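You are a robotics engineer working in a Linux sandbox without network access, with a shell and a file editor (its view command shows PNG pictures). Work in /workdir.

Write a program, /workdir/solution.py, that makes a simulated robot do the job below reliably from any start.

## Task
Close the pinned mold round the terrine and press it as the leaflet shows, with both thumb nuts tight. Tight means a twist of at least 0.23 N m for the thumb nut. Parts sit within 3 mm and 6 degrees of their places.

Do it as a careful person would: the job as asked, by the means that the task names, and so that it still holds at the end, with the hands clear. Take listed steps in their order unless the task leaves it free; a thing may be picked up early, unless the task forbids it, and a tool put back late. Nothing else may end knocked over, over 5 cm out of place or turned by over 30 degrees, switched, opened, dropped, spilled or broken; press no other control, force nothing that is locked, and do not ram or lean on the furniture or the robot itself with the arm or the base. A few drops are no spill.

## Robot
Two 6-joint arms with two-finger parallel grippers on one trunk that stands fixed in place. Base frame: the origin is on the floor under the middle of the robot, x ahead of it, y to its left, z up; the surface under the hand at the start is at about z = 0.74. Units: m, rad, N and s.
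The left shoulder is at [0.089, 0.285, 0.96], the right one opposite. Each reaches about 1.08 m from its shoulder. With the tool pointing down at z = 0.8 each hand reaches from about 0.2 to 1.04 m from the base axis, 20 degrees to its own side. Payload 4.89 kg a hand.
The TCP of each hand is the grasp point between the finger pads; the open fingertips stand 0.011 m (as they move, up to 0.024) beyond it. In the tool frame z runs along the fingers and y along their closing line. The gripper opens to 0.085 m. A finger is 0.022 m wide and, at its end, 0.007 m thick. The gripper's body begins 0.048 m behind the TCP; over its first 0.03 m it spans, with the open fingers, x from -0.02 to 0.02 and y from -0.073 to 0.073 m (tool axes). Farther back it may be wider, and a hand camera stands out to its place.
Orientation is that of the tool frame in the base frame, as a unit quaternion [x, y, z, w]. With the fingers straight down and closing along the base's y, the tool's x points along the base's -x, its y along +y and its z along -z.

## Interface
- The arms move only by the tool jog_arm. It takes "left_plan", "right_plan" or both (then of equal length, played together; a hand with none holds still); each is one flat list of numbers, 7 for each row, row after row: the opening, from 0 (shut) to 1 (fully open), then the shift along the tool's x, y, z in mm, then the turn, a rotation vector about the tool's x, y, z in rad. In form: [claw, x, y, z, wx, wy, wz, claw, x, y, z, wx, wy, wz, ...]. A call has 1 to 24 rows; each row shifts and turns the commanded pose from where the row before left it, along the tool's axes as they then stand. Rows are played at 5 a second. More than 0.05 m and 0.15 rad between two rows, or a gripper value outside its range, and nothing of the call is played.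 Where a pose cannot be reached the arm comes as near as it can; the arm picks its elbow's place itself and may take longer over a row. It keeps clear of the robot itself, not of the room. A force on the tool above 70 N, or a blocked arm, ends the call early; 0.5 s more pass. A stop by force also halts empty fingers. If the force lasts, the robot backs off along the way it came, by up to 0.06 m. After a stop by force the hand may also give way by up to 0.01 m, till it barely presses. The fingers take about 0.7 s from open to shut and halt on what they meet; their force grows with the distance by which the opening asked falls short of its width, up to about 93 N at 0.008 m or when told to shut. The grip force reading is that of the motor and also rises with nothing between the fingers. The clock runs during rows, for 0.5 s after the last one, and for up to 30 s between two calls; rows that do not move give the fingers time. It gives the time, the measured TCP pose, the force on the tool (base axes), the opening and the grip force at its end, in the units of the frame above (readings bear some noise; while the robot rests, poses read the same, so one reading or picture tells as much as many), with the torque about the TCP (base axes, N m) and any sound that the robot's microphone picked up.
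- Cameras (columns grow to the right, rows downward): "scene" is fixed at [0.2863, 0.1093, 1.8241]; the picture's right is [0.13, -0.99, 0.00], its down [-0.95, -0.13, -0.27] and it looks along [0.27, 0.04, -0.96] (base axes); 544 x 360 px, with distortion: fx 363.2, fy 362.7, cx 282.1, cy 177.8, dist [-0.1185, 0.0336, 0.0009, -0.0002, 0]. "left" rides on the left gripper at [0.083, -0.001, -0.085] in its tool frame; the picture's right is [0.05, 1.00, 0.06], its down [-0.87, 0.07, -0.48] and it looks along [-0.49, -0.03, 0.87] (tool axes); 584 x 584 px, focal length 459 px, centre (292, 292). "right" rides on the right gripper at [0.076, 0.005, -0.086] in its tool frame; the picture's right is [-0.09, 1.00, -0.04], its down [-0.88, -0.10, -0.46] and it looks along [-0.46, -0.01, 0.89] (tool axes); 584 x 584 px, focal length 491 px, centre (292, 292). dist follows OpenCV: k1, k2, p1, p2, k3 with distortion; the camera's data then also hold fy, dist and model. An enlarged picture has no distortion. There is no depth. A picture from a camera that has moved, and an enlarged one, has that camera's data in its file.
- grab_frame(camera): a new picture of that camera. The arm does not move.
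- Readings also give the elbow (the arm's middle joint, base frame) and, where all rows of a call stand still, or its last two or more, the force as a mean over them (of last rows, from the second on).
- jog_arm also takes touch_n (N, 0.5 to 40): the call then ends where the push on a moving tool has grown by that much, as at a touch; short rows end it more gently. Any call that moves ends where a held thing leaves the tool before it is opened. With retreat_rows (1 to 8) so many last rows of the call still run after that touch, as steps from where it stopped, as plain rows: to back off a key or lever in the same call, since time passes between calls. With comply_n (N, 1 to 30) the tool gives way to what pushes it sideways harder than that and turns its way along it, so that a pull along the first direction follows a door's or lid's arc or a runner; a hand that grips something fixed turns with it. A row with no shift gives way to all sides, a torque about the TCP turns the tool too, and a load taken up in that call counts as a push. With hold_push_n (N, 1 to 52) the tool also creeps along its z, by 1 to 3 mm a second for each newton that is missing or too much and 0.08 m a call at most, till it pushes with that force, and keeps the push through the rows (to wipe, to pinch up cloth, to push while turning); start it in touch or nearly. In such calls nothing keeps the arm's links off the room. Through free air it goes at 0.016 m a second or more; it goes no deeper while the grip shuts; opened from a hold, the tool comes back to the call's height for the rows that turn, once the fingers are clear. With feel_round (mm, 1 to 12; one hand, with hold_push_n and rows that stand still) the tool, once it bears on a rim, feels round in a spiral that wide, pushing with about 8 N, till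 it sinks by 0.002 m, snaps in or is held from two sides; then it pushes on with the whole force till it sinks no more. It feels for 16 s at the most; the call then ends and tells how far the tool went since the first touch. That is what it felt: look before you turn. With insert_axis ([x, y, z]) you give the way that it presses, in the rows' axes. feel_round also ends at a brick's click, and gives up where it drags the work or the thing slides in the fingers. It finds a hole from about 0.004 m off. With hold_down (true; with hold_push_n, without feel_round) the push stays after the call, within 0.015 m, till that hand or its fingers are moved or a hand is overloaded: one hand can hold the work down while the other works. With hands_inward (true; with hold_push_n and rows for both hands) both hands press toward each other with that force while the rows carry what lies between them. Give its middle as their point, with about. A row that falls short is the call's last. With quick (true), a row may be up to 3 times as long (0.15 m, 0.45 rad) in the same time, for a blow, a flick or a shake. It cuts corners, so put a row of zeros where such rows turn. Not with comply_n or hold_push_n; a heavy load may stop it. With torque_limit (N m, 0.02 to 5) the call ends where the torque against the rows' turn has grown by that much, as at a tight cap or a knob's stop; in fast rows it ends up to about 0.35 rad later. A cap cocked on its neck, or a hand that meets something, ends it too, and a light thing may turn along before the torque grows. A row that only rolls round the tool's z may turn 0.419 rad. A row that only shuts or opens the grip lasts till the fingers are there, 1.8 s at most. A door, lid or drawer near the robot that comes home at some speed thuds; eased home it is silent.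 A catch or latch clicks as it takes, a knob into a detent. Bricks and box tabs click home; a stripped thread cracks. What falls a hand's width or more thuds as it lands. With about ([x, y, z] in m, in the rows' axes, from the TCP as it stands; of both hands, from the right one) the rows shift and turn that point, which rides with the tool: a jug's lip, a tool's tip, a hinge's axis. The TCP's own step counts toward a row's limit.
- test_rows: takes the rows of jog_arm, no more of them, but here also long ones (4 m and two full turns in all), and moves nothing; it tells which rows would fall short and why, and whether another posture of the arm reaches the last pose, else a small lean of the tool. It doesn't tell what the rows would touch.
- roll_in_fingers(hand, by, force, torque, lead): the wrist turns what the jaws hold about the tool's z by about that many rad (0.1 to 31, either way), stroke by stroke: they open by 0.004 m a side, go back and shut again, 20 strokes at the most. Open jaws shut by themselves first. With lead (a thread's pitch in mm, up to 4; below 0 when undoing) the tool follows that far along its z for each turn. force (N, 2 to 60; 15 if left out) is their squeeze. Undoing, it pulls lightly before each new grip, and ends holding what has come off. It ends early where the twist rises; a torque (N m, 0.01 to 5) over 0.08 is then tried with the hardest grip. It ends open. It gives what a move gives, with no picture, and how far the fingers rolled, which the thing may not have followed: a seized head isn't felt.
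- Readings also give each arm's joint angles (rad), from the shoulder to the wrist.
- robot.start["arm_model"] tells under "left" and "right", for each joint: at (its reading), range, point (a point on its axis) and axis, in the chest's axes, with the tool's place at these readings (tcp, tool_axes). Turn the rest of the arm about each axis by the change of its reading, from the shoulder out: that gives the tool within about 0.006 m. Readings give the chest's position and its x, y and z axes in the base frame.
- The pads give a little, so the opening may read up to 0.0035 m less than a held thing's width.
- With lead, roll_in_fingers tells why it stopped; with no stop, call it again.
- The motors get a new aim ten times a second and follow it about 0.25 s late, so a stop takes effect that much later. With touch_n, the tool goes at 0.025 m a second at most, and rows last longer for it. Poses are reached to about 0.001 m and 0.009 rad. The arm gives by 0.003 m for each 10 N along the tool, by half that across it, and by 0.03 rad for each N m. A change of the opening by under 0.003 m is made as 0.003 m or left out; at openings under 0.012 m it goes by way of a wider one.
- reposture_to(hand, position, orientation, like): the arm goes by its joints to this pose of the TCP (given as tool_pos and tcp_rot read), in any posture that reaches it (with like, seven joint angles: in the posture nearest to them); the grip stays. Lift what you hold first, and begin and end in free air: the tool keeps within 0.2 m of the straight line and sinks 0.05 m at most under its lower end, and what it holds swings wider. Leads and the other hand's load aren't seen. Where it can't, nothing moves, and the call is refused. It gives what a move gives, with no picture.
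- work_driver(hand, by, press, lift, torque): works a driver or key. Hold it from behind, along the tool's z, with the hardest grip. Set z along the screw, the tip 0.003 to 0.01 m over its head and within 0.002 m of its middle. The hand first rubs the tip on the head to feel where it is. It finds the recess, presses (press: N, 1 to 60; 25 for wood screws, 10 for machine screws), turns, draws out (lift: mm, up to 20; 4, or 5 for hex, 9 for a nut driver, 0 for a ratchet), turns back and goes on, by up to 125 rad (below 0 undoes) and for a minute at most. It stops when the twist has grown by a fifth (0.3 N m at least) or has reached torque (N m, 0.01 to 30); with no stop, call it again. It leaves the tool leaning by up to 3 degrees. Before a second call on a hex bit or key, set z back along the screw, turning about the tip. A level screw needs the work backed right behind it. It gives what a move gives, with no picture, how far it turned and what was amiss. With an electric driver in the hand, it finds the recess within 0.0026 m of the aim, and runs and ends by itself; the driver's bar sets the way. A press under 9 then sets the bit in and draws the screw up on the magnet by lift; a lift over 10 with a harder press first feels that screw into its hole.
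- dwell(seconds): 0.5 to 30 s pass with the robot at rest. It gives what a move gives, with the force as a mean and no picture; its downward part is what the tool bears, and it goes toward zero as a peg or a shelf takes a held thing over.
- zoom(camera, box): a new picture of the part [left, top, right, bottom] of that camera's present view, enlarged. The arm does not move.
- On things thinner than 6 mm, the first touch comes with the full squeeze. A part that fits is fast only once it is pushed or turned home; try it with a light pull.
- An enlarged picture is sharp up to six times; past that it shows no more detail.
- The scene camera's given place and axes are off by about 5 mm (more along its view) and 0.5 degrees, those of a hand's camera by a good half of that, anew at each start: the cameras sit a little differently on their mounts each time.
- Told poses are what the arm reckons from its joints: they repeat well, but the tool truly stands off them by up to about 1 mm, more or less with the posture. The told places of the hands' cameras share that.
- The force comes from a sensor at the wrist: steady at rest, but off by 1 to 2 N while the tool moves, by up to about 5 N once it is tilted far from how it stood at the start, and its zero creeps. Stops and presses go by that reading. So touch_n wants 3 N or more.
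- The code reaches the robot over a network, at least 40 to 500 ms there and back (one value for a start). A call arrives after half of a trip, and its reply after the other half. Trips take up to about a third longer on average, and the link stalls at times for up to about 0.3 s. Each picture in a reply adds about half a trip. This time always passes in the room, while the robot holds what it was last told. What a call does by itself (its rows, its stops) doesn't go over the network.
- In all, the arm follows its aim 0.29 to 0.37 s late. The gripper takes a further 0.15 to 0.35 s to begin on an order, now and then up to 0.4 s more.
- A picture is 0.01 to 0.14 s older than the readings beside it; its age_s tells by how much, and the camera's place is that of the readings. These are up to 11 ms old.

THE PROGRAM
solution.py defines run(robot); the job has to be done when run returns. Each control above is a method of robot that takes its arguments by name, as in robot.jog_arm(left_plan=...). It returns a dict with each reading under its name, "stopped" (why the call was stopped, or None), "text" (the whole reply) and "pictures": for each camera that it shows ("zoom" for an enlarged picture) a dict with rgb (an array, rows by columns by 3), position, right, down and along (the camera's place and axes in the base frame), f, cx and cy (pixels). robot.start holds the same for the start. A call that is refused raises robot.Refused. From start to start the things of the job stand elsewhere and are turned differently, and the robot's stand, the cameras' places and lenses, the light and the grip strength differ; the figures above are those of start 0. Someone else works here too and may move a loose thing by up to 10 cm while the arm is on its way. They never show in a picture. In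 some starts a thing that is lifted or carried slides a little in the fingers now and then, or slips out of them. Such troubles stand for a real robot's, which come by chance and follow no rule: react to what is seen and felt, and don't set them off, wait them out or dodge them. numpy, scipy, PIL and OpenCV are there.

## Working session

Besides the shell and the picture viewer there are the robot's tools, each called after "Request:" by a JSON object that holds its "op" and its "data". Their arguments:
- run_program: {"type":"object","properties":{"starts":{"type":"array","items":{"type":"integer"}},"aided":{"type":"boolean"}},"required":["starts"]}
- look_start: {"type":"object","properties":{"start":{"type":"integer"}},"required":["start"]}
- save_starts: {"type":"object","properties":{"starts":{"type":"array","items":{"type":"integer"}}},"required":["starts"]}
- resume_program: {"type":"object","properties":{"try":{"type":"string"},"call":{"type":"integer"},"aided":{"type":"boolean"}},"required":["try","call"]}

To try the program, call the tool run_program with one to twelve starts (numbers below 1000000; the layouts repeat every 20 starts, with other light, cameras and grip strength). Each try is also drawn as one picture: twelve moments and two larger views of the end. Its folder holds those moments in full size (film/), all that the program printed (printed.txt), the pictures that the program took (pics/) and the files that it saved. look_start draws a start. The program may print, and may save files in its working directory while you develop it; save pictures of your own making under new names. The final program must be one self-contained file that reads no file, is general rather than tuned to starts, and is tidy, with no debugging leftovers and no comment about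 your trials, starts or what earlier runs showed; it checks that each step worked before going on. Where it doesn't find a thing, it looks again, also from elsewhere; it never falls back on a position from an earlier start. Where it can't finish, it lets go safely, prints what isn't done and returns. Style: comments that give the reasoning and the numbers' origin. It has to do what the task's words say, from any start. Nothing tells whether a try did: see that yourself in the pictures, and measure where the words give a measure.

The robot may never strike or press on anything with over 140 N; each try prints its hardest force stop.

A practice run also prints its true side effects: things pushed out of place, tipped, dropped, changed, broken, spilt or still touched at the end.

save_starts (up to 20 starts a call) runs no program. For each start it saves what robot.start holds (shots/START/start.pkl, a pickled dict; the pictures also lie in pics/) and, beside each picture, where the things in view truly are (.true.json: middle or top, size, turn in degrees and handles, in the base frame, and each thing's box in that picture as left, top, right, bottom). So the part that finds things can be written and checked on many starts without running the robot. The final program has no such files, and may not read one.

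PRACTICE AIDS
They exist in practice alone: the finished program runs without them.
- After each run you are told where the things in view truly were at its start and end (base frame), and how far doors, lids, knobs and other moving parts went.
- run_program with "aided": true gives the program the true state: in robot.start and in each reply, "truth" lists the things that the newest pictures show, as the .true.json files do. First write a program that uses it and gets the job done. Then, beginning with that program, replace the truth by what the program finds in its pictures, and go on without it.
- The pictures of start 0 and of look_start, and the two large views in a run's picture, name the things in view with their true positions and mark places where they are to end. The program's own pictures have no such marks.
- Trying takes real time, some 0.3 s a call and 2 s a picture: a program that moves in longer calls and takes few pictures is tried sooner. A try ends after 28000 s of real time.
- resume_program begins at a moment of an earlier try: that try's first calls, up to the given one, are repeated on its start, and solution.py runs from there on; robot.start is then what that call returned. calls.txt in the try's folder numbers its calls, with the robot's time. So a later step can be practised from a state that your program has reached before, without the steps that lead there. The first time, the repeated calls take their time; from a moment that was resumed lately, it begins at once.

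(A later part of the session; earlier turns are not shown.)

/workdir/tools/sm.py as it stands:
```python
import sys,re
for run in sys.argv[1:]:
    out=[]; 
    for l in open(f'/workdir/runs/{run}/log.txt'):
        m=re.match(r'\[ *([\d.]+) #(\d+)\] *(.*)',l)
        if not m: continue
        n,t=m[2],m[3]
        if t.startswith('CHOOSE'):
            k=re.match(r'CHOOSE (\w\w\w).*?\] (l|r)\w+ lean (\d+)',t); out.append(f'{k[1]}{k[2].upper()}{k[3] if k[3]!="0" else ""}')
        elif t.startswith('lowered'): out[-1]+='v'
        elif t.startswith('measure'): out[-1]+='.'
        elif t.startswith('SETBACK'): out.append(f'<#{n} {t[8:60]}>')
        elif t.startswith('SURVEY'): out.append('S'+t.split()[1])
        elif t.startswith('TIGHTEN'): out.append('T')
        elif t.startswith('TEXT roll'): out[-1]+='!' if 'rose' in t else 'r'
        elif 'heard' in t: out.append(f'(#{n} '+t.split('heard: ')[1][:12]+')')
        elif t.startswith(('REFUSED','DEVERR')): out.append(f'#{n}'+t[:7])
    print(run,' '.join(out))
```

Request:
{"op": "run_program", "data": {"starts": [4,12,16,18,19,3], "aided": true}}

```text
start 4: the program ran to its end; ended at 1775 s after 840 calls; force stops 0; side effects: none; picture: runs/018_start4/film.png
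truly, at the start (base frame, m): terrine press base middle [0.457, 0.057, 0.805], turned -152.0 degrees; pork terrine middle [0.492, -0.161, 0.767], turned 133.0 degrees; long mold wall middle [0.503, 0.345, 0.767], turned -43.0 degrees; long mold wall middle [0.649, 0.323, 0.767], turned -95.0 degrees; short mold wall middle [0.691, 0.303, 0.767], turned 8.0 degrees; short mold wall middle [0.833, 0.4, 0.767], turned 87.0 degrees; mold pin middle [0.794, 0.083, 0.784], turned -88.0 degrees; mold pin middle [0.795, 0.045, 0.784], turned -88.0 degrees; mold pin middle [0.796, 0.007, 0.784], turned -88.0 degrees; mold pin middle [0.797, -0.031, 0.784], turned -88.0 degrees; pressing plate middle [0.704, -0.318, 0.755], turned -100.0 degrees; press bar middle [0.638, 0.05, 0.743], turned -82.0 degrees; press spacer middle [0.693, 0.041, 0.743], turned -99.0 degrees; press spacer middle [0.778, -0.088, 0.743], turned -84.0 degrees; thumb nut middle [0.737, 0.238, 0.745], turned 73.0 degrees; thumb nut middle [0.897, -0.285, 0.745], turned 50.0 degrees
truly, at the end (base frame, m): terrine press base middle [0.457, 0.056, 0.805], turned -152.0 degrees; pork terrine middle [0.458, 0.057, 0.775], turned -152.0 degrees; long mold wall middle [0.473, 0.028, 0.776], turned -152.0 degrees; long mold wall middle [0.442, 0.085, 0.776], turned -152.0 degrees; short mold wall middle [0.536, 0.098, 0.776], turned 28.0 degrees; short mold wall middle [0.378, 0.014, 0.776], turned -153.0 degrees; mold pin middle [0.391, -0.016, 0.782], turned -153.0 degrees; mold pin middle [0.553, 0.071, 0.782], turned -91.0 degrees; mold pin middle [0.523, 0.128, 0.782], turned -32.0 degrees; mold pin middle [0.361, 0.042, 0.782], turned 149.0 degrees; pressing plate middle [0.456, 0.058, 0.816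], turned 28.0 degrees; press bar middle [0.458, 0.056, 0.84], turned -152.0 degrees; press spacer middle [0.564, 0.113, 0.851], turned -122.0 degrees; press spacer middle [0.351, 0.0, 0.851], turned -25.0 degrees; thumb nut middle [0.563, 0.113, 0.865], turned -100.0 degrees; thumb nut middle [0.351, 0.0, 0.865], turned 39.0 degrees
Setback: test drop long wall
Setback: test drop short wall
Setback: test drop pin
Setback: the spacer is not where it was
Setback: test drop spacer
The mold is closed and pressed, and both thumb nuts are tight.
time 1775.1 calls 840

start 12: the program ran to its end; ended at 1566 s after 988 calls; force stops 0; side effects: none; picture: runs/018_start12/film.png
truly, at the start (base frame, m): terrine press base middle [0.704, -0.034, 0.821], turned -95.0 degrees; pork terrine middle [0.504, -0.335, 0.78], turned 129.0 degrees; long mold wall middle [0.683, 0.25, 0.779], turned -105.0 degrees; long mold wall middle [0.814, 0.277, 0.779], turned -73.0 degrees; short mold wall middle [0.52, 0.155, 0.779], turned -45.0 degrees; short mold wall middle [0.927, 0.334, 0.779], turned -163.0 degrees; mold pin middle [0.885, 0.06, 0.798], turned -106.0 degrees; mold pin middle [0.871, 0.019, 0.798], turned -119.0 degrees; mold pin middle [0.862, -0.022, 0.798], turned -106.0 degrees; mold pin middle [0.849, -0.062, 0.798], turned -101.0 degrees; pressing plate middle [0.732, -0.313, 0.766], turned -104.0 degrees; press bar middle [0.796, 0.002, 0.753], turned 86.0 degrees; press spacer middle [0.57, -0.017, 0.753], turned 128.0 degrees; press spacer middle [0.59, -0.1, 0.753], turned 173.0 degrees; thumb nut middle [0.733, 0.181, 0.755], turned 152.0 degrees; thumb nut middle [0.842, -0.259, 0.755], turned -82.0 degrees
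truly, at the end (base frame, m): terrine press base middle [0.704, -0.034, 0.821], turned -95.0 degrees; pork terrine middle [0.705, -0.034, 0.788], turned 86.0 degrees; long mold wall middle [0.74, -0.037, 0.79], turned 85.0 degrees; long mold wall middle [0.668, -0.032, 0.79], turned -95.0 degrees; short mold wall middle [0.697, -0.134, 0.79], turned -94.0 degrees; short mold wall middle [0.713, 0.065, 0.79], turned 86.0 degrees; mold pin middle [0.677, 0.07, 0.796], turned -125.0 degrees; mold pin middle [0.749, 0.065, 0.796], turned -108.0 degrees; mold pin middle [0.732, -0.138, 0.796], turned -125.0 degrees; mold pin middle [0.799, -0.042, 0.774], turned -139.0 degrees; pressing plate middle [0.732, -0.313, 0.766], turned -104.0 degrees; press bar middle [0.796, 0.002, 0.753], turned 86.0 degrees; press spacer middle [0.57, -0.017, 0.753], turned 128.0 degrees; press spacer middle [0.59, -0.1, 0.753], turned 173.0 degrees; thumb nut middle [0.733, 0.181, 0.755], turned 152.0 degrees; thumb nut middle [0.842, -0.259, 0.755], turned -82.0 degrees
Setback: the terrine is not where it should be
Setback: test drop long wall
Setback: test drop short wall
Setback: test drop pin
Setback: no pin was found that a hand can get at
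Setback: no pin was found that a hand can get at
Setback: no pin was found that a hand can get at
Setback: no pin was found that a hand can get at
Setback: no pin was found that a hand can get at
Not done: fit pin, fit plate, fit bar, fit spacer, fit spacer, fit nut, fit nut, tighten nut, tighten nut
time 1566.0 calls 988

start 16: the program ran to its end; ended at 2181 s after 1009 calls; force stops 0; side effects: none; picture: runs/018_start16/film.png
truly, at the start (base frame, m): terrine press base middle [0.471, 0.054, 0.813], turned -9.0 degrees; pork terrine middle [0.502, -0.289, 0.775], turned -91.0 degrees; long mold wall middle [0.469, 0.347, 0.774], turned -88.0 degrees; long mold wall middle [0.558, 0.446, 0.774], turned -122.0 degrees; short mold wall middle [0.579, 0.185, 0.774], turned 89.0 degrees; short mold wall middle [0.744, 0.396, 0.774], turned 138.0 degrees; mold pin middle [0.783, 0.293, 0.791], turned -70.0 degrees; mold pin middle [0.798, 0.257, 0.791], turned -70.0 degrees; mold pin middle [0.811, 0.22, 0.791], turned -70.0 degrees; mold pin middle [0.824, 0.184, 0.791], turned -70.0 degrees; pressing plate middle [0.739, -0.147, 0.762], turned -57.0 degrees; press bar middle [0.743, 0.131, 0.75], turned -81.0 degrees; press spacer middle [0.854, -0.036, 0.75], turned 158.0 degrees; press spacer middle [0.653, 0.218, 0.75], turned -4.0 degrees; thumb nut middle [0.663, -0.006, 0.752], turned -34.0 degrees; thumb nut middle [0.648, 0.382, 0.752], turned 98.0 degrees
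truly, at the end (base frame, m): terrine press base middle [0.47, 0.054, 0.813], turned -9.0 degrees; long mold wall middle [0.465, 0.021, 0.784], turned 171.0 degrees; long mold wall middle [0.476, 0.087, 0.784], turned 171.0 degrees; short mold wall middle [0.38, 0.069, 0.784], turned 171.0 degrees; short mold wall middle [0.561, 0.04, 0.784], turned -9.0 degrees; mold pin middle [0.558, 0.007, 0.789], turned 115.0 degrees; mold pin middle [0.382, 0.102, 0.789], turned -102.0 degrees; mold pin middle [0.569, 0.072, 0.789], turned -70.0 degrees; mold pin middle [0.372, 0.036, 0.789], turned -69.0 degrees; pressing plate middle [0.469, 0.053, 0.825], turned -9.0 degrees; press bar middle [0.471, 0.054, 0.849], turned 171.0 degrees; press spacer middle [0.593, 0.035, 0.861], turned 179.0 degrees; press spacer middle [0.348, 0.073, 0.861], turned 118.0 degrees; thumb nut middle [0.593, 0.035, 0.875], turned 136.0 degrees; thumb nut middle [0.348, 0.074, 0.875], turned 180.0 degrees; small yellow board middle [0.5, -0.189, 0.748], turned -54.0 degrees
Setback: the long wall slipped out of the fingers
Setback: test drop long wall
Setback: the long wall is not where it was
Setback: test drop short wall
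Setback: test drop pin
Setback: the bar is not where it was
Setback: the bar slipped out of the fingers
Setback: test drop spacer
The mold is closed and pressed, and both thumb nuts are tight.
time 2181.3 calls 1009

start 18: the program ran to its end; ended at 1668 s after 886 calls; force stops 0; side effects: none; picture: runs/018_start18/film.png
truly, at the start (base frame, m): terrine press base middle [0.57, -0.124, 0.821], turned 74.0 degrees; pork terrine middle [0.573, -0.443, 0.779], turned 40.0 degrees; long mold wall middle [0.644, 0.238, 0.778], turned -84.0 degrees; long mold wall middle [0.682, 0.221, 0.778], turned -87.0 degrees; short mold wall middle [0.562, 0.124, 0.778], turned -1.0 degrees; short mold wall middle [0.814, 0.276, 0.778], turned -108.0 degrees; mold pin middle [0.829, 0.068, 0.797], turned -95.0 degrees; mold pin middle [0.824, 0.025, 0.797], turned -95.0 degrees; mold pin middle [0.82, -0.019, 0.797], turned -95.0 degrees; mold pin middle [0.816, -0.062, 0.797], turned -95.0 degrees; pressing plate middle [0.81, -0.446, 0.765], turned 106.0 degrees; press bar middle [0.752, -0.09, 0.751], turned -69.0 degrees; press spacer middle [0.882, -0.313, 0.751], turned 75.0 degrees; press spacer middle [0.743, 0.134, 0.751], turned 138.0 degrees; thumb nut middle [0.867, -0.107, 0.754], turned -103.0 degrees; thumb nut middle [0.737, 0.315, 0.754], turned 66.0 degrees
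truly, at the end (base frame, m): terrine press base middle [0.57, -0.124, 0.821], turned 74.0 degrees; pork terrine middle [0.569, -0.124, 0.788], turned 74.0 degrees; long mold wall middle [0.605, -0.134, 0.789], turned 74.0 degrees; long mold wall middle [0.535, -0.114, 0.789], turned -106.0 degrees; short mold wall middle [0.599, -0.025, 0.789], turned 73.0 degrees; short mold wall middle [1.043, 0.174, 0.757], turned 93.0 degrees; mold pin middle [0.829, 0.068, 0.797], turned -95.0 degrees; mold pin middle [0.824, 0.025, 0.797], turned -95.0 degrees; mold pin middle [0.82, -0.019, 0.797], turned -95.0 degrees; mold pin middle [0.816, -0.062, 0.797], turned -95.0 degrees; pressing plate middle [0.81, -0.446, 0.765], turned 106.0 degrees; press bar middle [0.752, -0.09, 0.751], turned -69.0 degrees; press spacer middle [0.882, -0.313, 0.751], turned 75.0 degrees; press spacer middle [0.743, 0.134, 0.751], turned 138.0 degrees; thumb nut middle [0.867, -0.107, 0.754], turned -103.0 degrees; thumb nut middle [0.737, 0.315, 0.754], turned 66.0 degrees
Setback: test drop long wall
Setback: the short wall is not where it was
Setback: test drop short wall
Setback: the short wall is not where it was
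Setback: no short wall was found that a hand can get at
Setback: no short wall was found that a hand can get at
Setback: no short wall was found that a hand can get at
Setback: no short wall was found that a hand can get at
Setback: no short wall was found that a hand can get at
Not done: fit short wall, fit pin, fit pin, fit pin, fit pin, fit plate, fit bar, fit spacer, fit spacer, fit nut, fit nut, tighten nut, tighten nut
time 1667.5 calls 886

start 19: the program ran to its end; ended at 665 s after 423 calls; force stops 0; side effects: none; picture: runs/018_start19/film.png
truly, at the start (base frame, m): terrine press base middle [0.505, -0.066, 0.813], turned 67.0 degrees; pork terrine middle [0.583, -0.501, 0.771], turned -83.0 degrees; long mold wall middle [0.601, 0.235, 0.77], turned -76.0 degrees; long mold wall middle [0.652, 0.195, 0.77], turned -75.0 degrees; short mold wall middle [0.65, 0.024, 0.77], turned 5.0 degrees; short mold wall middle [0.827, 0.155, 0.77], turned -46.0 degrees; mold pin middle [0.789, -0.125, 0.789], turned -82.0 degrees; mold pin middle [0.795, -0.168, 0.789], turned -82.0 degrees; mold pin middle [0.799, -0.211, 0.789], turned -82.0 degrees; mold pin middle [0.807, -0.253, 0.789], turned -82.0 degrees; pressing plate middle [0.757, -0.445, 0.757], turned 106.0 degrees; press bar middle [0.712, -0.133, 0.743], turned -96.0 degrees; press spacer middle [0.8, 0.303, 0.743], turned -106.0 degrees; press spacer middle [0.653, -0.094, 0.743], turned 167.0 degrees; thumb nut middle [0.815, 0.243, 0.746], turned 138.0 degrees; thumb nut middle [0.941, -0.276, 0.746], turned -145.0 degrees
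truly, at the end (base frame, m): terrine press base middle [0.505, -0.066, 0.813], turned 67.0 degrees; pork terrine middle [0.505, -0.067, 0.779], turned -113.0 degrees; long mold wall middle [0.636, 0.242, 0.77], turned -76.0 degrees; long mold wall middle [0.661, 0.197, 0.77], turned -77.0 degrees; short mold wall middle [0.65, 0.024, 0.77], turned 5.0 degrees; short mold wall middle [0.827, 0.155, 0.77], turned -46.0 degrees; mold pin middle [0.789, -0.125, 0.789], turned -82.0 degrees; mold pin middle [0.795, -0.168, 0.789], turned -82.0 degrees; mold pin middle [0.799, -0.211, 0.789], turned -82.0 degrees; mold pin middle [0.807, -0.253, 0.789], turned -82.0 degrees; pressing plate middle [0.757, -0.445, 0.757], turned 106.0 degrees; press bar middle [0.712, -0.133, 0.743], turned -96.0 degrees; press spacer middle [0.8, 0.303, 0.743], turned -106.0 degrees; press spacer middle [0.653, -0.094, 0.743], turned 167.0 degrees; thumb nut middle [0.815, 0.243, 0.746], turned 138.0 degrees; thumb nut middle [0.941, -0.276, 0.746], turned -145.0 degrees
Setback: test drop long wall
Setback: the fingers did not close on the long wall
Setback: the fingers did not close on the long wall
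Setback: no long wall was found that a hand can get at
Setback: no long wall was found that a hand can get at
Not done: fit long wall, fit long wall, fit short wall, fit short wall, fit pin, fit pin, fit pin, fit pin, fit plate, fit bar, fit spacer, fit spacer, fit nut, fit nut, tighten nut, tighten nut
time 665.1 calls 423

start 3: the program ran to its end; ended at 1864 s after 918 calls; force stops 0; side effects: none; picture: runs/018_start3/film.png
truly, at the start (base frame, m): terrine press base middle [0.509, -0.118, 0.819], turned 177.0 degrees; pork terrine middle [0.466, -0.328, 0.781], turned -29.0 degrees; long mold wall middle [0.571, 0.292, 0.779], turned -83.0 degrees; long mold wall middle [0.664, 0.305, 0.779], turned -70.0 degrees; short mold wall middle [0.496, 0.257, 0.779], turned -104.0 degrees; short mold wall middle [0.591, 0.063, 0.779], turned 104.0 degrees; mold pin middle [0.766, 0.161, 0.797], turned -70.0 degrees; mold pin middle [0.781, 0.124, 0.797], turned -70.0 degrees; mold pin middle [0.795, 0.087, 0.797], turned -70.0 degrees; mold pin middle [0.808, 0.049, 0.797], turned -70.0 degrees; pressing plate middle [0.785, -0.306, 0.767], turned -162.0 degrees; press bar middle [0.706, -0.067, 0.754], turned -98.0 degrees; press spacer middle [0.668, 0.039, 0.754], turned 54.0 degrees; press spacer middle [0.899, -0.278, 0.754], turned -108.0 degrees; thumb nut middle [0.813, -0.18, 0.757], turned -160.0 degrees; thumb nut middle [0.746, 0.287, 0.757], turned 113.0 degrees
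truly, at the end (base frame, m): terrine press base middle [0.508, -0.117, 0.819], turned 177.0 degrees; pork terrine middle [0.508, -0.117, 0.788], turned -3.0 degrees; long mold wall middle [0.51, -0.083, 0.789], turned 177.0 degrees; long mold wall middle [0.506, -0.151, 0.789], turned 177.0 degrees; short mold wall middle [0.602, -0.121, 0.789], turned -3.0 degrees; short mold wall middle [0.414, -0.113, 0.789], turned 177.0 degrees; mold pin middle [0.41, -0.146, 0.795], turned -123.0 degrees; mold pin middle [0.413, -0.079, 0.795], turned -123.0 degrees; mold pin middle [0.602, -0.155, 0.795], turned 88.0 degrees; mold pin middle [0.606, -0.087, 0.795], turned -62.0 degrees; pressing plate middle [0.508, -0.117, 0.831], turned 177.0 degrees; press bar middle [0.509, -0.117, 0.856], turned 177.0 degrees; press spacer middle [0.381, -0.112, 0.868], turned 21.0 degrees; press spacer middle [0.634, -0.123, 0.868], turned 9.0 degrees; thumb nut middle [0.381, -0.111, 0.883], turned 80.0 degrees; thumb nut middle [0.634, -0.123, 0.883], turned -18.0 degrees
Setback: test drop long wall
Setback: test drop short wall
Setback: test drop pin
Setback: test drop spacer
Setback: the spacer is not where it was
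The mold is closed and pressed, and both thumb nuts are tight.
time 1864.2 calls 918
```

```bash
cd /workdir && ls && python3 tools/sm.py 018_start{4,12,16,18,19,3} && wc -l src/*.py
```

```text
__pycache__
data
exp
pics
runs
shots
solution.py
src
start0
tools
v
018_start4 S16 terR...v lonL (#100 thud) <#101 test drop long wall> S15 lonL..v lonL90 lonR...v shoL10 (#230 thud) <#231 test drop short wall> S13 shoL10..v shoL90 shoR10..v pinL...v pinR (#380 thud) <#381 test drop pin> S10 pinL..v pinL..v pinR86 pinL...v plaR..v.v.v barL...v spaL <#581 the spacer is not where it was> S5 spaL (#649 thud) <#650 test drop spacer> S5 spaL..v spaR..v nutL..v nutR..v Tr! Tr!
018_start12 S16 terR <#75 the terrine is not where it should be>. S16 terR...v lonL..v lonL (#189 thud) <#190 test drop long wall> S14 lonL90 lonR..v shoL10 (#292 thud) <#293 test drop short wall> S13 shoL20..v shoL90 shoR10..v pinR (#416 thud) <#417 test drop pin> S11 pinL10..v pinR10..v pinL10..v S8 <#588 no pin was found that a hand can get at> S8 S8 <#688 no pin was found that a hand can get at> S8 S8 <#788 no pin was found that a hand can get at> S8 S8 <#888 no pin was found that a hand can get at> S8 S8 <#988 no pin was found that a hand can get at>
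018_start16 S16 terR..v lonL (#93 thud) <#93 the long wall slipped out of the fingers> S15 lonL (#158 thud) <#159 test drop long wall> S15 lonL90 lonR...v lonR90 lonL <#268 the long wall is not where it was> S14 lonR90 lonL..v shoL10 (#375 thud) <#376 test drop short wall> S13 shoL10..v shoL90 shoR10..v pinL..v pinL..v pinL (#538 thud) <#539 test drop pin> S9 pinL..v pinL86 pinR..v plaR..v barL <#675 the bar is not where it was> S6 barL <#737 the bar slipped out of the fingers> S6 barL..v spaL (#823 thud) <#824 test drop spacer> S5 spaL..v spaR..v nutL..v nutR..v Tr! Tr!
018_start18 S16 terR..v lonL (#98 thud) <#99 test drop long wall> S15 lonL..v lonL90 lonR..v shoL <#218 the short wall is not where it was> S13 shoL (#284 thud) <#285 test drop short wall> S13 shoR <#343 the short wall is not where it was> S12 shoL90 shoR..v S12 <#486 no short wall was found that a hand can get at> S12 S11 <#586 no short wall was found that a hand can get at> S12 S12 <#686 no short wall was found that a hand can get at> S11 S12 <#786 no short wall was found that a hand can get at> S12 S11 <#886 no short wall was found that a hand can get at>
018_start19 S16 terR..v lonL (#97 thud) <#98 test drop long wall> S15 lonL <#159 the fingers did not close on the long wall> S15 lonL <#220 the fingers did not close on the long wall> S15 S15 <#323 no long wall was found that a hand can get at> S15 S15 <#423 no long wall was found that a hand can get at>
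018_start3 S16 S16 terR..v lonL (#147 thud) <#148 test drop long wall> S15 lonL...v lonL90 lonR..v shoL20 (#274 thud, thud) <#275 test drop short wall> S13 shoL20..v shoL90 shoR10..v pinL...v pinL..v pinL..v pinL (#461 thud) <#462 test drop pin> S8 pinL86 pinR...v plaR..v S6 barR..v spaR (#659 thud) <#660 test drop spacer> S5 spaL <#720 the spacer is not where it was> S5 spaL..v spaR32..v nutR..v nutL..v Trr! Trr!
   11 src/a_head.py
  138 src/b_geom.py
  161 src/c_parts.py
  251 src/d_vision.py
   79 src/e_chart.py
  164 src/f_hand.py
  264 src/g_bench.py
  421 src/h_job.py
 1489 total
```

```bash
cd /workdir && cat src/h_job.py
```

```text
# ---------------------------------------------------------------------------
# The job
# ---------------------------------------------------------------------------

ENDS = (np.eye(4), turn(z=np.pi))

# The leaflet's steps: each part with its seats in the base's frame.
STEPS = [
    ("terrine", [shift(z=PAD_TOP)]),
    ("long wall", [end @ shift(0, HOLE_Y, PLATE_TOP) for end in ENDS]),
    ("short wall", [end @ shift(HOLE_X, 0, PLATE_TOP) for end in ENDS]),
    ("pin", [end @ shift(HOLE_X, side * HOLE_Y, PLATE_TOP + WALL_HEIGHT - PIN_SHAFT) for side in SIDES for end in ENDS]),
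    ("plate", [shift(z=PAD_TOP + TERRINE_HEIGHT)]),
    ("bar", [shift(z=SHOULDER)]),
    ("spacer", [end @ shift(POST_X, 0, SHOULDER + BAR_HEIGHT) for end in ENDS]),
    ("nut", [end @ shift(POST_X, 0, SHOULDER + BAR_HEIGHT + SPACER_HEIGHT) for end in ENDS]),
]

# How far above its seat a part first meets what guides it.
ENTRY = {"terrine": 0, "long wall": PAD_TOP - PLATE_TOP, "short wall": WALL_HEIGHT + 3, "pin": PIN_SHAFT,
         "plate": PLATE_TOP + WALL_HEIGHT + PIN_HEAD - PAD_TOP - TERRINE_HEIGHT, "bar": STUD_TOP - SHOULDER,
         "spacer": STUD_TOP - SHOULDER - BAR_HEIGHT, "nut": STUD_TOP - SHOULDER - BAR_HEIGHT - SPACER_HEIGHT}

# A short wall has under 1 mm of play and no chamfer, so it goes in askew: rolled, one lower corner after the
# other passes between the long walls; pitched, its knuckles pass their ends. Rows: x, y, height, roll, pitch.
ASKEW = [(0, -1.5, 68, -0.08, 0), (0, -1.5, 62.5, -0.08, 0), (0, 1.3, 61.5, -0.08, 0), (0, 1.3, 57.5, -0.08, 0),
         (0, 0, 52, 0, 0), (-0.7, 0, 38, 0, 0.06), (-0.7, 0, 27, 0, 0.06), (0.3, 0, 18, 0, 0)]

# Where a part can be held: the point between the pads, how far the fingers may reach below it, the part's
# width there, the room that the open fingers leave, the headings of the pads' faces, how the part lies,
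# and a cost, which grows with the way from the part's centre of mass.
Hold = collections.namedtuple("Hold", "point below width room headings rest cost", defaults=[UPRIGHT, 0])
ALONG, ACROSS, ANY_WAY = (0, np.pi), (-np.pi / 2, np.pi / 2), np.radians(np.arange(0, 360, 30))
HOLDS = {
    "terrine": [Hold((0, 0, 31), 16, 58, 24, ALONG)],
    "long wall": [Hold((x, 0, 58.5), 3.3, 3.6, 12, ALONG, cost=abs(x) / 50) for x in (0, -25, 25)],
    "short wall": [Hold((6, 33 * side, 54), 8, 16, 10, ALONG) for side in SIDES]
    + [Hold((-9.3, 11 * side, 58.5), 3.3, 3.6, 12, ACROSS, cost=0.1) for side in SIDES],
    "pin": [Hold((0, 0, 78), 9, 13.8, 10, ANY_WAY)],
    "plate": [Hold((0, 0, 28), 10, 16, 14, ALONG)],
    "bar": [Hold((x, 0, 7), 5, 24, 14, ALONG, cost=abs(x) / 50) for x in (0, -25, 25, -50, 50)],
    "spacer": [Hold((0, 0, 7), 5, 22, 12, ANY_WAY)],
    "nut": [Hold((0, 0, 11.5), 6, 32, 12, ANY_WAY[::2])],
}
# These will do to set a part upright on a bare place: the bar's ends stick out when it lies close beside the mold.
DETOUR_HOLDS = {
    "bar": [Hold((x * side, 0, 7), 5, 24, 10, ALONG, cost=x / 50) for x in (80, 105, 130) for side in SIDES],
    "spacer": [Hold((0, 0, 12.5), 9, 22, 10, ALONG, ON_FRONT)],
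    "nut": [Hold((0, 0, 15), 12, 33, 10, ALONG, ON_LOBES)],
}
# Fallen walls and pins are taken where their usual hold stays free for the other hand.
PASSING_HOLDS = {
    "long wall": [Hold((x, 0, 31), 5, 62, 12, ALONG, ON_SIDE, abs(x) / 50) for x in (-45, 45, -70, 70)],
    "short wall": [Hold((0, 33 * side, 44), 6, 16, 10, ALONG, ON_BACK) for side in SIDES]
    + [Hold((-9.3, 0, 14), below, 62.6, 12, ALONG, rest, 3) for below, rest in ((7, ON_FRONT), (1.3, ON_BACK))],
    "pin": [Hold((0, 0, z), 1.5 + z / 16, 5, 8, ALONG, ON_TIP, (45 - z) / 20) for z in (45, 30, 15)],
}
LEANS = np.radians([0, -10, 10, -20, 20, -32, 32])

# The studs' pitch, and how far a nut is turned on before the fingers first let go of it.
PITCH, FIRST_TURN = 2.0, 4.0
# Half as much again as the 0.23 N m that count as tight.
TORQUE = 0.35


class Grip:
    """One way to hold a part: the tool's pose in the part's frame, and the openings that go with it."""

    def __init__(self, size, hold, heading, lean):
        self.width, self.rest = size * hold.width, hold.rest
        self.opening = min(self.width + hold.room, FULL_OPENING)
        # A leaning finger, 22 mm wide, reaches deepest with a corner.
        beyond = (size * hold.below - 11 * abs(np.sin(lean))) / np.cos(lean)
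        self.pinch = shift(z=fingertip(self.width) - beyond)
        level = shift(*size * np.array(hold.point)) @ inverse(hold.rest)
        self.tool = level @ turn(z=heading) @ DOWN @ turn(y=lean) @ inverse(self.pinch)
        self.cost = 3 * abs(lean) + hold.cost

    def squared(self, held):
        """The nearest pose in the hand that flat pads allow: the part can only slide two ways and swivel."""
        off = inverse(self.pinch) @ held @ self.tool @ self.pinch
        return self.pinch @ shift(off[0, 3], 0, off[2, 3]) @ turn(y=rotvec(off)[1]) @ inverse(self.tool @ self.pinch)


class Transfer:
    """One part's way, in one hand and one grip, to its goal in the base's frame."""

    def __init__(self, bench, hand, part, grip, goal):
        self.bench, self.hand, self.part, self.grip, self.goal = bench, hand, part, grip, goal

    def confirm(self, views, play):
        """Looks at the part once more, since someone may have moved it."""
        views.append(self.hand.look())
        lines = self.bench.refine(self.part, views, play)
        if match([line for line in lines if line.view is views[-1]]) < FOUND:
            raise Setback(f"the {self.part.kind} is not where it was")

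    def grasp(self, views):
        hand, part, grip = self.hand, self.part, self.grip
        hand.asked = FULL_OPENING
        self.bench.travel(hand, shift(z=80) @ part.pose @ grip.tool)
        self.confirm(views, 8)
        # The second look is from where the fingertips are 15 mm over the part.
        height = apply(part.pose, part.corners())[:, 2].max() + 15 + fingertip(0) - (part.pose @ grip.tool)[2, 3]
        hand.asked = grip.opening
        hand.approach(shift(z=height) @ part.pose @ grip.tool)
        self.confirm(views, 2)
        # On the last millimetres the fingertips may touch what a thin part lies on.
        pose = part.pose @ grip.tool
        if hand.feel(shift(z=height - 10) @ pose, pose, step=5, force=6):
            if hand.pose[2, 3] > pose[2, 3] + 3:
                raise Setback(f"the {hand.name} hand met something on its way")
            hand.go(shift(z=2.5) @ hand.pose)
        # The terrine is squeezed just enough to carry it; all else is rigid and gets the full grip.
        hand.open_to(grip.width - 3.5 if part.kind == "terrine" else 0)
        if abs(hand.opening - grip.width) > min(4.5, grip.width / 2):
            raise Setback(f"the fingers did not close on the {part.kind}")
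        hand.load = part.at(grip.squared(inverse(hand.pose) @ part.pose))

    def take(self):
        hand, part, grip = self.hand, self.part, self.grip
        self.bench.watch(self.bench.other(hand))
        self.grasp([])
        # Slowly and straight at first, which draws a pin out of its rack.
        hand.go(shift(z=60) @ hand.pose, step=12)
        if part.kind == "terrine":
            loaf, squeeze = part.shapes[0], [1, hand.opening / grip.width, 1]
            hand.load.shapes = [Box(loaf.low * squeeze, loaf.high * squeeze, loaf.radius, False)]

    def take_from(self, giver):
        """Takes the part out of the other hand, which then backs away along its fingers."""
        views = [giver.look()]
        giver.pose = views[0].tool
        self.grasp(views)
        giver.load = None
        giver.open_to(giver.opening + 16)
        giver.go(giver.pose @ shift(z=-70), step=20)
        self.bench.stand_by(giver)

    def over_goal(self, x=0, y=0, height=0, roll=0, pitch=0):
        return self.bench.base.pose @ self.goal @ shift(x, y, height) @ turn(roll, pitch) @ inverse(self.hand.load.pose)

    def held_off(self):
        return offset_from(self.goal, self.part, inverse(self.bench.base.pose) @ self.hand.pose @ self.hand.load.pose)

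    def measure(self):
        """Finds how the part sits in the fingers."""
        bench, hand, load = self.bench, self.hand, self.hand.load
        held = self.grip.squared(load.pose)
        # The taller a part is, the nearer its rim it is held, and the more it can sway between the pads.
        sway, spin = load.corners()[:, 2].max() / 6000, 0.1 if load.kind == "nut" else 0.01
        pose = Unknown(held, [3, 0.4, 3, sway, 0.08, spin], inverse(held) @ self.grip.pinch)
        scans = [{0: play, 2: play, 4: play / 50} for play in (0.5, 2.5, 8)]
        slides = [{2: down, 4: swivel} for swivel in (0, 0.2, -0.2) for down in (0, 12, 24) if down or swivel]
        load.pose = bench.examine(hand, load, pose, scans, slides)
        # A part that has swivelled makes the hand lean over the seat, where there may be no room for that.
        put = self.over_goal()
        if norm(rotvec(load.pose @ self.grip.tool)) > 0.15:
            if not hand.reaches(put) or hand.crowding(put, hand.opening, bench.obstacles(self.part)) >= BLOCKED:
                raise Setback(f"the {load.kind} has swivelled too far in the fingers")

    def line_up(self, height):
        """Brings the part to a height over its goal, until a look finds that it has not slid on the way."""
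        for _ in range(4):
            self.hand.approach(self.over_goal(height=height + 6), self.over_goal(height=height))
            self.measure()
            if self.held_off()[0] < 1.5:
                break

    def lower(self, x, y):
        """Lowers the part, a little aside of the measured line, until it rests on something."""
        hand, kind, size = self.hand, self.part.kind, self.bench.size
        entry = size * ENTRY[kind]
        if kind == "terrine":
            # Half the 7 N that would dent it.
            return hand.feel(self.over_goal(height=-3), step=1, force=3.5)
        way = [self.over_goal(x, y, entry - 4)]
        if kind == "short wall":
            way = [self.over_goal(x + row[0], y + row[1], size * row[2], *row[3:]) for row in ASKEW]
        if not hand.feel(*way, step=1.5, force=5) and kind != "nut":
            hand.feel(self.over_goal(x, y, -5), step=3, force=6 if kind == "plate" else 10)

    def start_thread(self):
        """Turns the nut on under a light push, and tells by a pull whether the thread has taken it."""
        hand, stud = self.hand, self.bench.base.pose @ self.goal
        poses = [stud @ turn(z=-angle) @ inverse(stud) @ hand.pose for angle in np.arange(0.14, FIRST_TURN, 0.14)]
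        hand.play(hand.rows(poses, 48, 0.148), hold_push_n=5, insert_axis=[float(way) for way in -hand.pose[2, :3]])
        pressed = hand.pose
        # The arm gives 0.3 mm a newton: 1.5 mm take the push off, and as much again makes a pull of 5 N.
        hand.go(shift(z=1.5) @ pressed)
        taken = hand.feel(shift(z=8) @ pressed, step=0.5, force=4)
        if taken:
            hand.go(shift(z=1.5) @ pressed)
        return taken

    def put_in(self):
        hand, kind = self.hand, self.part.kind
        self.bench.travel(hand, self.over_goal())
        self.bench.watch(self.bench.other(hand))
        self.measure()
        # Close over its hole, the hole's rim would pass for a pin's tip.
        height = self.bench.size * ENTRY[kind] + (22 if kind == "pin" else 5)
        for x, y in ((0, 0), (0, 0), (0, 0.8), (0, -0.8), (0.8, 0), (-0.8, 0), (0, 1.5), (0, -1.5), (1.5, 0), (-1.5, 0)):
            self.line_up(height)
            self.lower(x, y)
            # The lowest ledge that a part can catch on is 3.5 mm over its seat; for a pin it is 6 mm, and a stud has none.
            if self.start_thread() if kind == "nut" else self.held_off()[1] < {"pin": 3.5, "spacer": 6}.get(kind, 2):
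                return
            hand.go(shift(z=height - self.held_off()[1]) @ hand.pose, step=8)
        raise Setback(f"the {kind} does not go in")

    def let_go(self):
        self.hand.load = None
        self.hand.open_to(max(self.grip.width, self.hand.opening) + 7)
        self.hand.go(self.bench.aloft(self.hand, shift(z=25) @ self.hand.pose), step=20)

    def put_back(self):
        """Leaves the hand empty and clear, with the part in its place on the table if the fingers still have it."""
        try:
            if self.hand.load:
                pose = self.part.pose @ inverse(self.hand.load.pose)
                self.bench.travel(self.hand, pose)
                if not self.hand.feel(shift(z=60) @ pose, shift(z=12) @ pose, step=4, force=5):
                    self.hand.feel(shift(z=-12) @ pose, step=1, force=3.5)
        finally:
            self.let_go()

    def set_aside(self):
        try:
            self.take()
            self.part.pose = self.bench.base.pose @ self.goal
        finally:
            self.put_back()

    def inspect(self, seat):
        """Where the part stays once it is let go. The terrine surely lies flat."""
        flat = self.part.kind == "terrine"
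        guess = Unknown(self.goal, [3, 3, 0.3, 0, 0, 0.05]) if flat else Unknown(seat, [1.5, 1.5, 1, 0.02, 0.02, 0.02])
        seat = self.bench.examine(self.hand, self.part, guess, [{0: play, 1: play, 5: play / 150} for play in (2, 6)])
        if not sits_in(self.goal, self.part, seat):
            raise Setback(f"the {self.part.kind} did not stay in its place")
        return seat

    def carry_out(self):
        bench, part = self.bench, self.part
        try:
            if not self.hand.load:
                self.take()
            self.put_in()
        except Setback:
            self.put_back()
            raise
        part.pose = self.hand.pose @ self.hand.load.pose
        self.let_go()
        bench.count_placed(part, self.inspect(inverse(bench.base.pose) @ part.pose))


def offset_from(goal, part, pose):
    """How far a part's corners lie beside their places in the goal, and how high over it its foot is."""
    off, corners = inverse(goal) @ pose, part.corners()
    if SYMMETRY[part.kind] not in (1, 2):
        off = off @ turn(z=-yaw_of(off))
    return norm((apply(off, corners) - corners)[:, :2]).max(), off[2, 3]


def alike(kind, seat):
    """The poses in which a part fills a seat equally well."""
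    turns = SYMMETRY[kind] or 12
    return [seat @ turn(z=2 * np.pi * index / turns) for index in range(turns)]


def sits_in(seat, part, pose):
    """The task allows 3 mm. The terrine gets less, since the walls come down 3 mm from it; a nut is run down later."""
    beside, above = min(offset_from(goal, part, pose) for goal in alike(part.kind, seat))
    return beside < (2.2 if part.kind == "terrine" else 3) and (above < 3 or part.kind == "nut")


def choose(bench, kind, seats, holds, parts=None):
    """The cheapest part, hand, grip and turn of a seat: upright, on the hand's own side and clear of all else."""
    goals, options = [goal for seat in seats for goal in alike(kind, seat)], []
    points = {part: bench.obstacles(part) for part in parts or bench.loose if part.kind == kind}
    grips = [Grip(bench.size, hold, heading, lean) for hold in holds for lean in LEANS for heading in hold.headings]
    for part, hand, grip in itertools.product(points, bench.hands, grips):
        if hand is not bench.giver and tilt_of(part.pose @ inverse(grip.rest)) < 0.5:
            options.append((grip.cost + max(-hand.side * part.pose[1, 3], 0) / 60, part, hand, grip))
    watchers = {hand: unit(bench.lookout(bench.other(hand))[:2, 3] - bench.base.pose[:2, 3]) for hand in bench.hands}
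    lowest, best = BLOCKED, None
    for cost, part, hand, grip in sorted(options, key=lambda option: option[0]):
        take = part.pose @ grip.tool
        if cost > lowest or not bench.suits(hand, take, 60):
            continue
        cost += hand.crowding(take, grip.opening, bench.giver.body().tops() if bench.giver else points[part])
        for goal in goals:
            put = bench.base.pose @ goal @ grip.tool
            # The two cameras tell most, and the fingers hide least, with some 120 degrees between their views.
            total = cost + 0.5 * abs(put[:2, 0] @ watchers[hand] + 0.45) + 0.05 * abs(hand.winding(put) - hand.winding(take))
            total += max(-hand.side * apply(put, WRIST)[1], 0) / 200 + 4 * tilt_of(goal)
            room_to_turn = kind != "nut" or hand.winding(put) > FIRST_TURN - 2.7
            if total < lowest and room_to_turn and bench.suits(hand, put, 150):
                total += hand.crowding(put, grip.width + 7, points[part])
                if total < lowest:
                    lowest, best = total, Transfer(bench, hand, part, grip, goal)
    return best


def hand_over(bench, kind, seat):
    """One hand picks up a fallen part and holds it upright, high in front of the robot, where the other hand takes it."""
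    meetings = [inverse(bench.base.pose) @ shift(520, 0, bench.table + 300) @ turn(z=yaw) for yaw in ANY_WAY]
    giving = choose(bench, kind, meetings[:12 // (SYMMETRY[kind] or 12)], PASSING_HOLDS.get(kind, []))
    if giving is None:
        return None
    giver, part, taking = giving.hand, giving.part, None
    lying = part.at(part.pose)
    try:
        giving.take()
        bench.stand_by(bench.other(giver))
        bench.travel(giver, giving.over_goal())
        bench.giver, part.pose = giver, giver.pose @ giver.load.pose
        taking = choose(bench, kind, [seat], HOLDS[kind], [part])
        if taking is None:
            raise Setback(f"the other hand cannot take the {kind} over")
        taking.take_from(giver)
    except Setback:
        part.pose = lying.pose
        if taking:
            taking.let_go()
            bench.stand_by(taking.hand)
        giving.put_back()
        raise
    finally:
        bench.giver = None
    # Should it have to be put back, it is stood where it lay.
    part.pose = shift(*lying.middle()[:2], bench.table) @ turn(z=yaw_of(part.pose))
    return taking


def detour(bench, kind, seat):
    """Looks again. If still no grip suits both a part's place and its seat, it is set down where it can be taken better."""
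    bench.survey()
    if choose(bench, kind, [seat], HOLDS[kind]) is None:
        places = [inverse(bench.base.pose) @ place for place in bench.bare_places(kind)]
        if kind in ("spacer", "nut"):
            # These are so squat that they settle on their feet from a tilt of up to 39 degrees.
            places += [place @ shift(z=6) @ turn(z=yaw) @ turn(y=0.5) for place in places for yaw in ANY_WAY[::3]]
        transfer = choose(bench, kind, places, HOLDS[kind] + DETOUR_HOLDS.get(kind, []))
        if transfer:
            transfer.set_aside()
    return choose(bench, kind, [seat], HOLDS[kind])


def fit_part(bench, kind, seat):
    # After a setback the part may prove to be in its seat after all.
    for part in bench.loose:
        if part.kind == kind and sits_in(bench.base.pose @ seat, part, part.pose):
            bench.count_placed(part, inverse(bench.base.pose) @ part.pose)
            return
    transfer = choose(bench, kind, [seat], HOLDS[kind]) or hand_over(bench, kind, seat) or detour(bench, kind, seat)
    if transfer is None:
        raise Setback(f"no {kind} was found that a hand can get at")
    transfer.carry_out()


def tighten(bench, kind, seat):
    """Runs a started nut down its stud, centring the hand anew between calls, since the base may creep."""
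    nut = min((body for body in bench.placed if body.kind == kind),
              key=lambda body: norm((body.now() - bench.base.pose @ seat)[:2, 3]))
    hand, grip = bench.hands[int(nut.now()[1, 3] < 0)], Grip(bench.size, HOLDS[kind][0], 0, 0)
    height = (inverse(bench.base.pose @ seat) @ nut.now())[2, 3]

    def around():
        return shift(*apply(bench.base.pose @ seat, [0, 0, height])) @ grip.tool

    def measured():
        pose = Unknown(seat @ shift(z=height), [0.5, 0.5, 3, 0, 0, 1])
        spins = [{5: spin} for spin in np.radians([20, -20, 10, -10, 30])]
        return bench.examine(hand, nut, pose, [{2: 2}, {2: 16}], spins)[2, 3] - seat[2, 3]

    bench.watch(bench.other(hand))
    hand.asked = grip.opening
    bench.travel(hand, shift(z=50) @ around())
    height = measured()
    try:
        # The stud has about 50 rad of thread, and a call rolls about 16.
        for _ in range(7):
            hand.approach(around())
            before = hand.pose[2, 3]
            hand.read(hand.robot.roll_in_fingers(hand=hand.name, by=31, force=20, torque=TORQUE, lead=PITCH))
            tight = "rose to the torque" in hand.stopped
            height -= before - hand.pose[2, 3]
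            hand.open_to(grip.opening)
            height = measured()
            if tight and height < 2.5:
                return
        raise Setback("a thumb nut does not come tight")
    finally:
        hand.go(shift(z=60) @ hand.pose, step=20)


def run(robot):
    bench = Bench(robot)
    jobs = [(fit_part, kind, seat) for kind, seats in STEPS for seat in seats]
    jobs += [(tighten, kind, seat) for _, kind, seat in jobs if kind == "nut"]
    setbacks, unsure = 0, True
    while jobs and setbacks < 5:
        work, kind, seat = jobs[0]
        try:
            if unsure:
                bench.survey()
            work(bench, kind, shift(*(bench.size - 1) * seat[:3, 3]) @ seat)
        except (Setback, robot.Refused) as trouble:
            print(f"Setback: {trouble}")
            setbacks, unsure = setbacks + 1, True
        else:
            setbacks, unsure = 0, False
            del jobs[0]
    if jobs:
        print("Not done:", ", ".join(f"{'tighten' if work is tighten else 'fit'} {kind}" for work, kind, _ in jobs))
    else:
        print("The mold is closed and pressed, and both thumb nuts are tight.")
```

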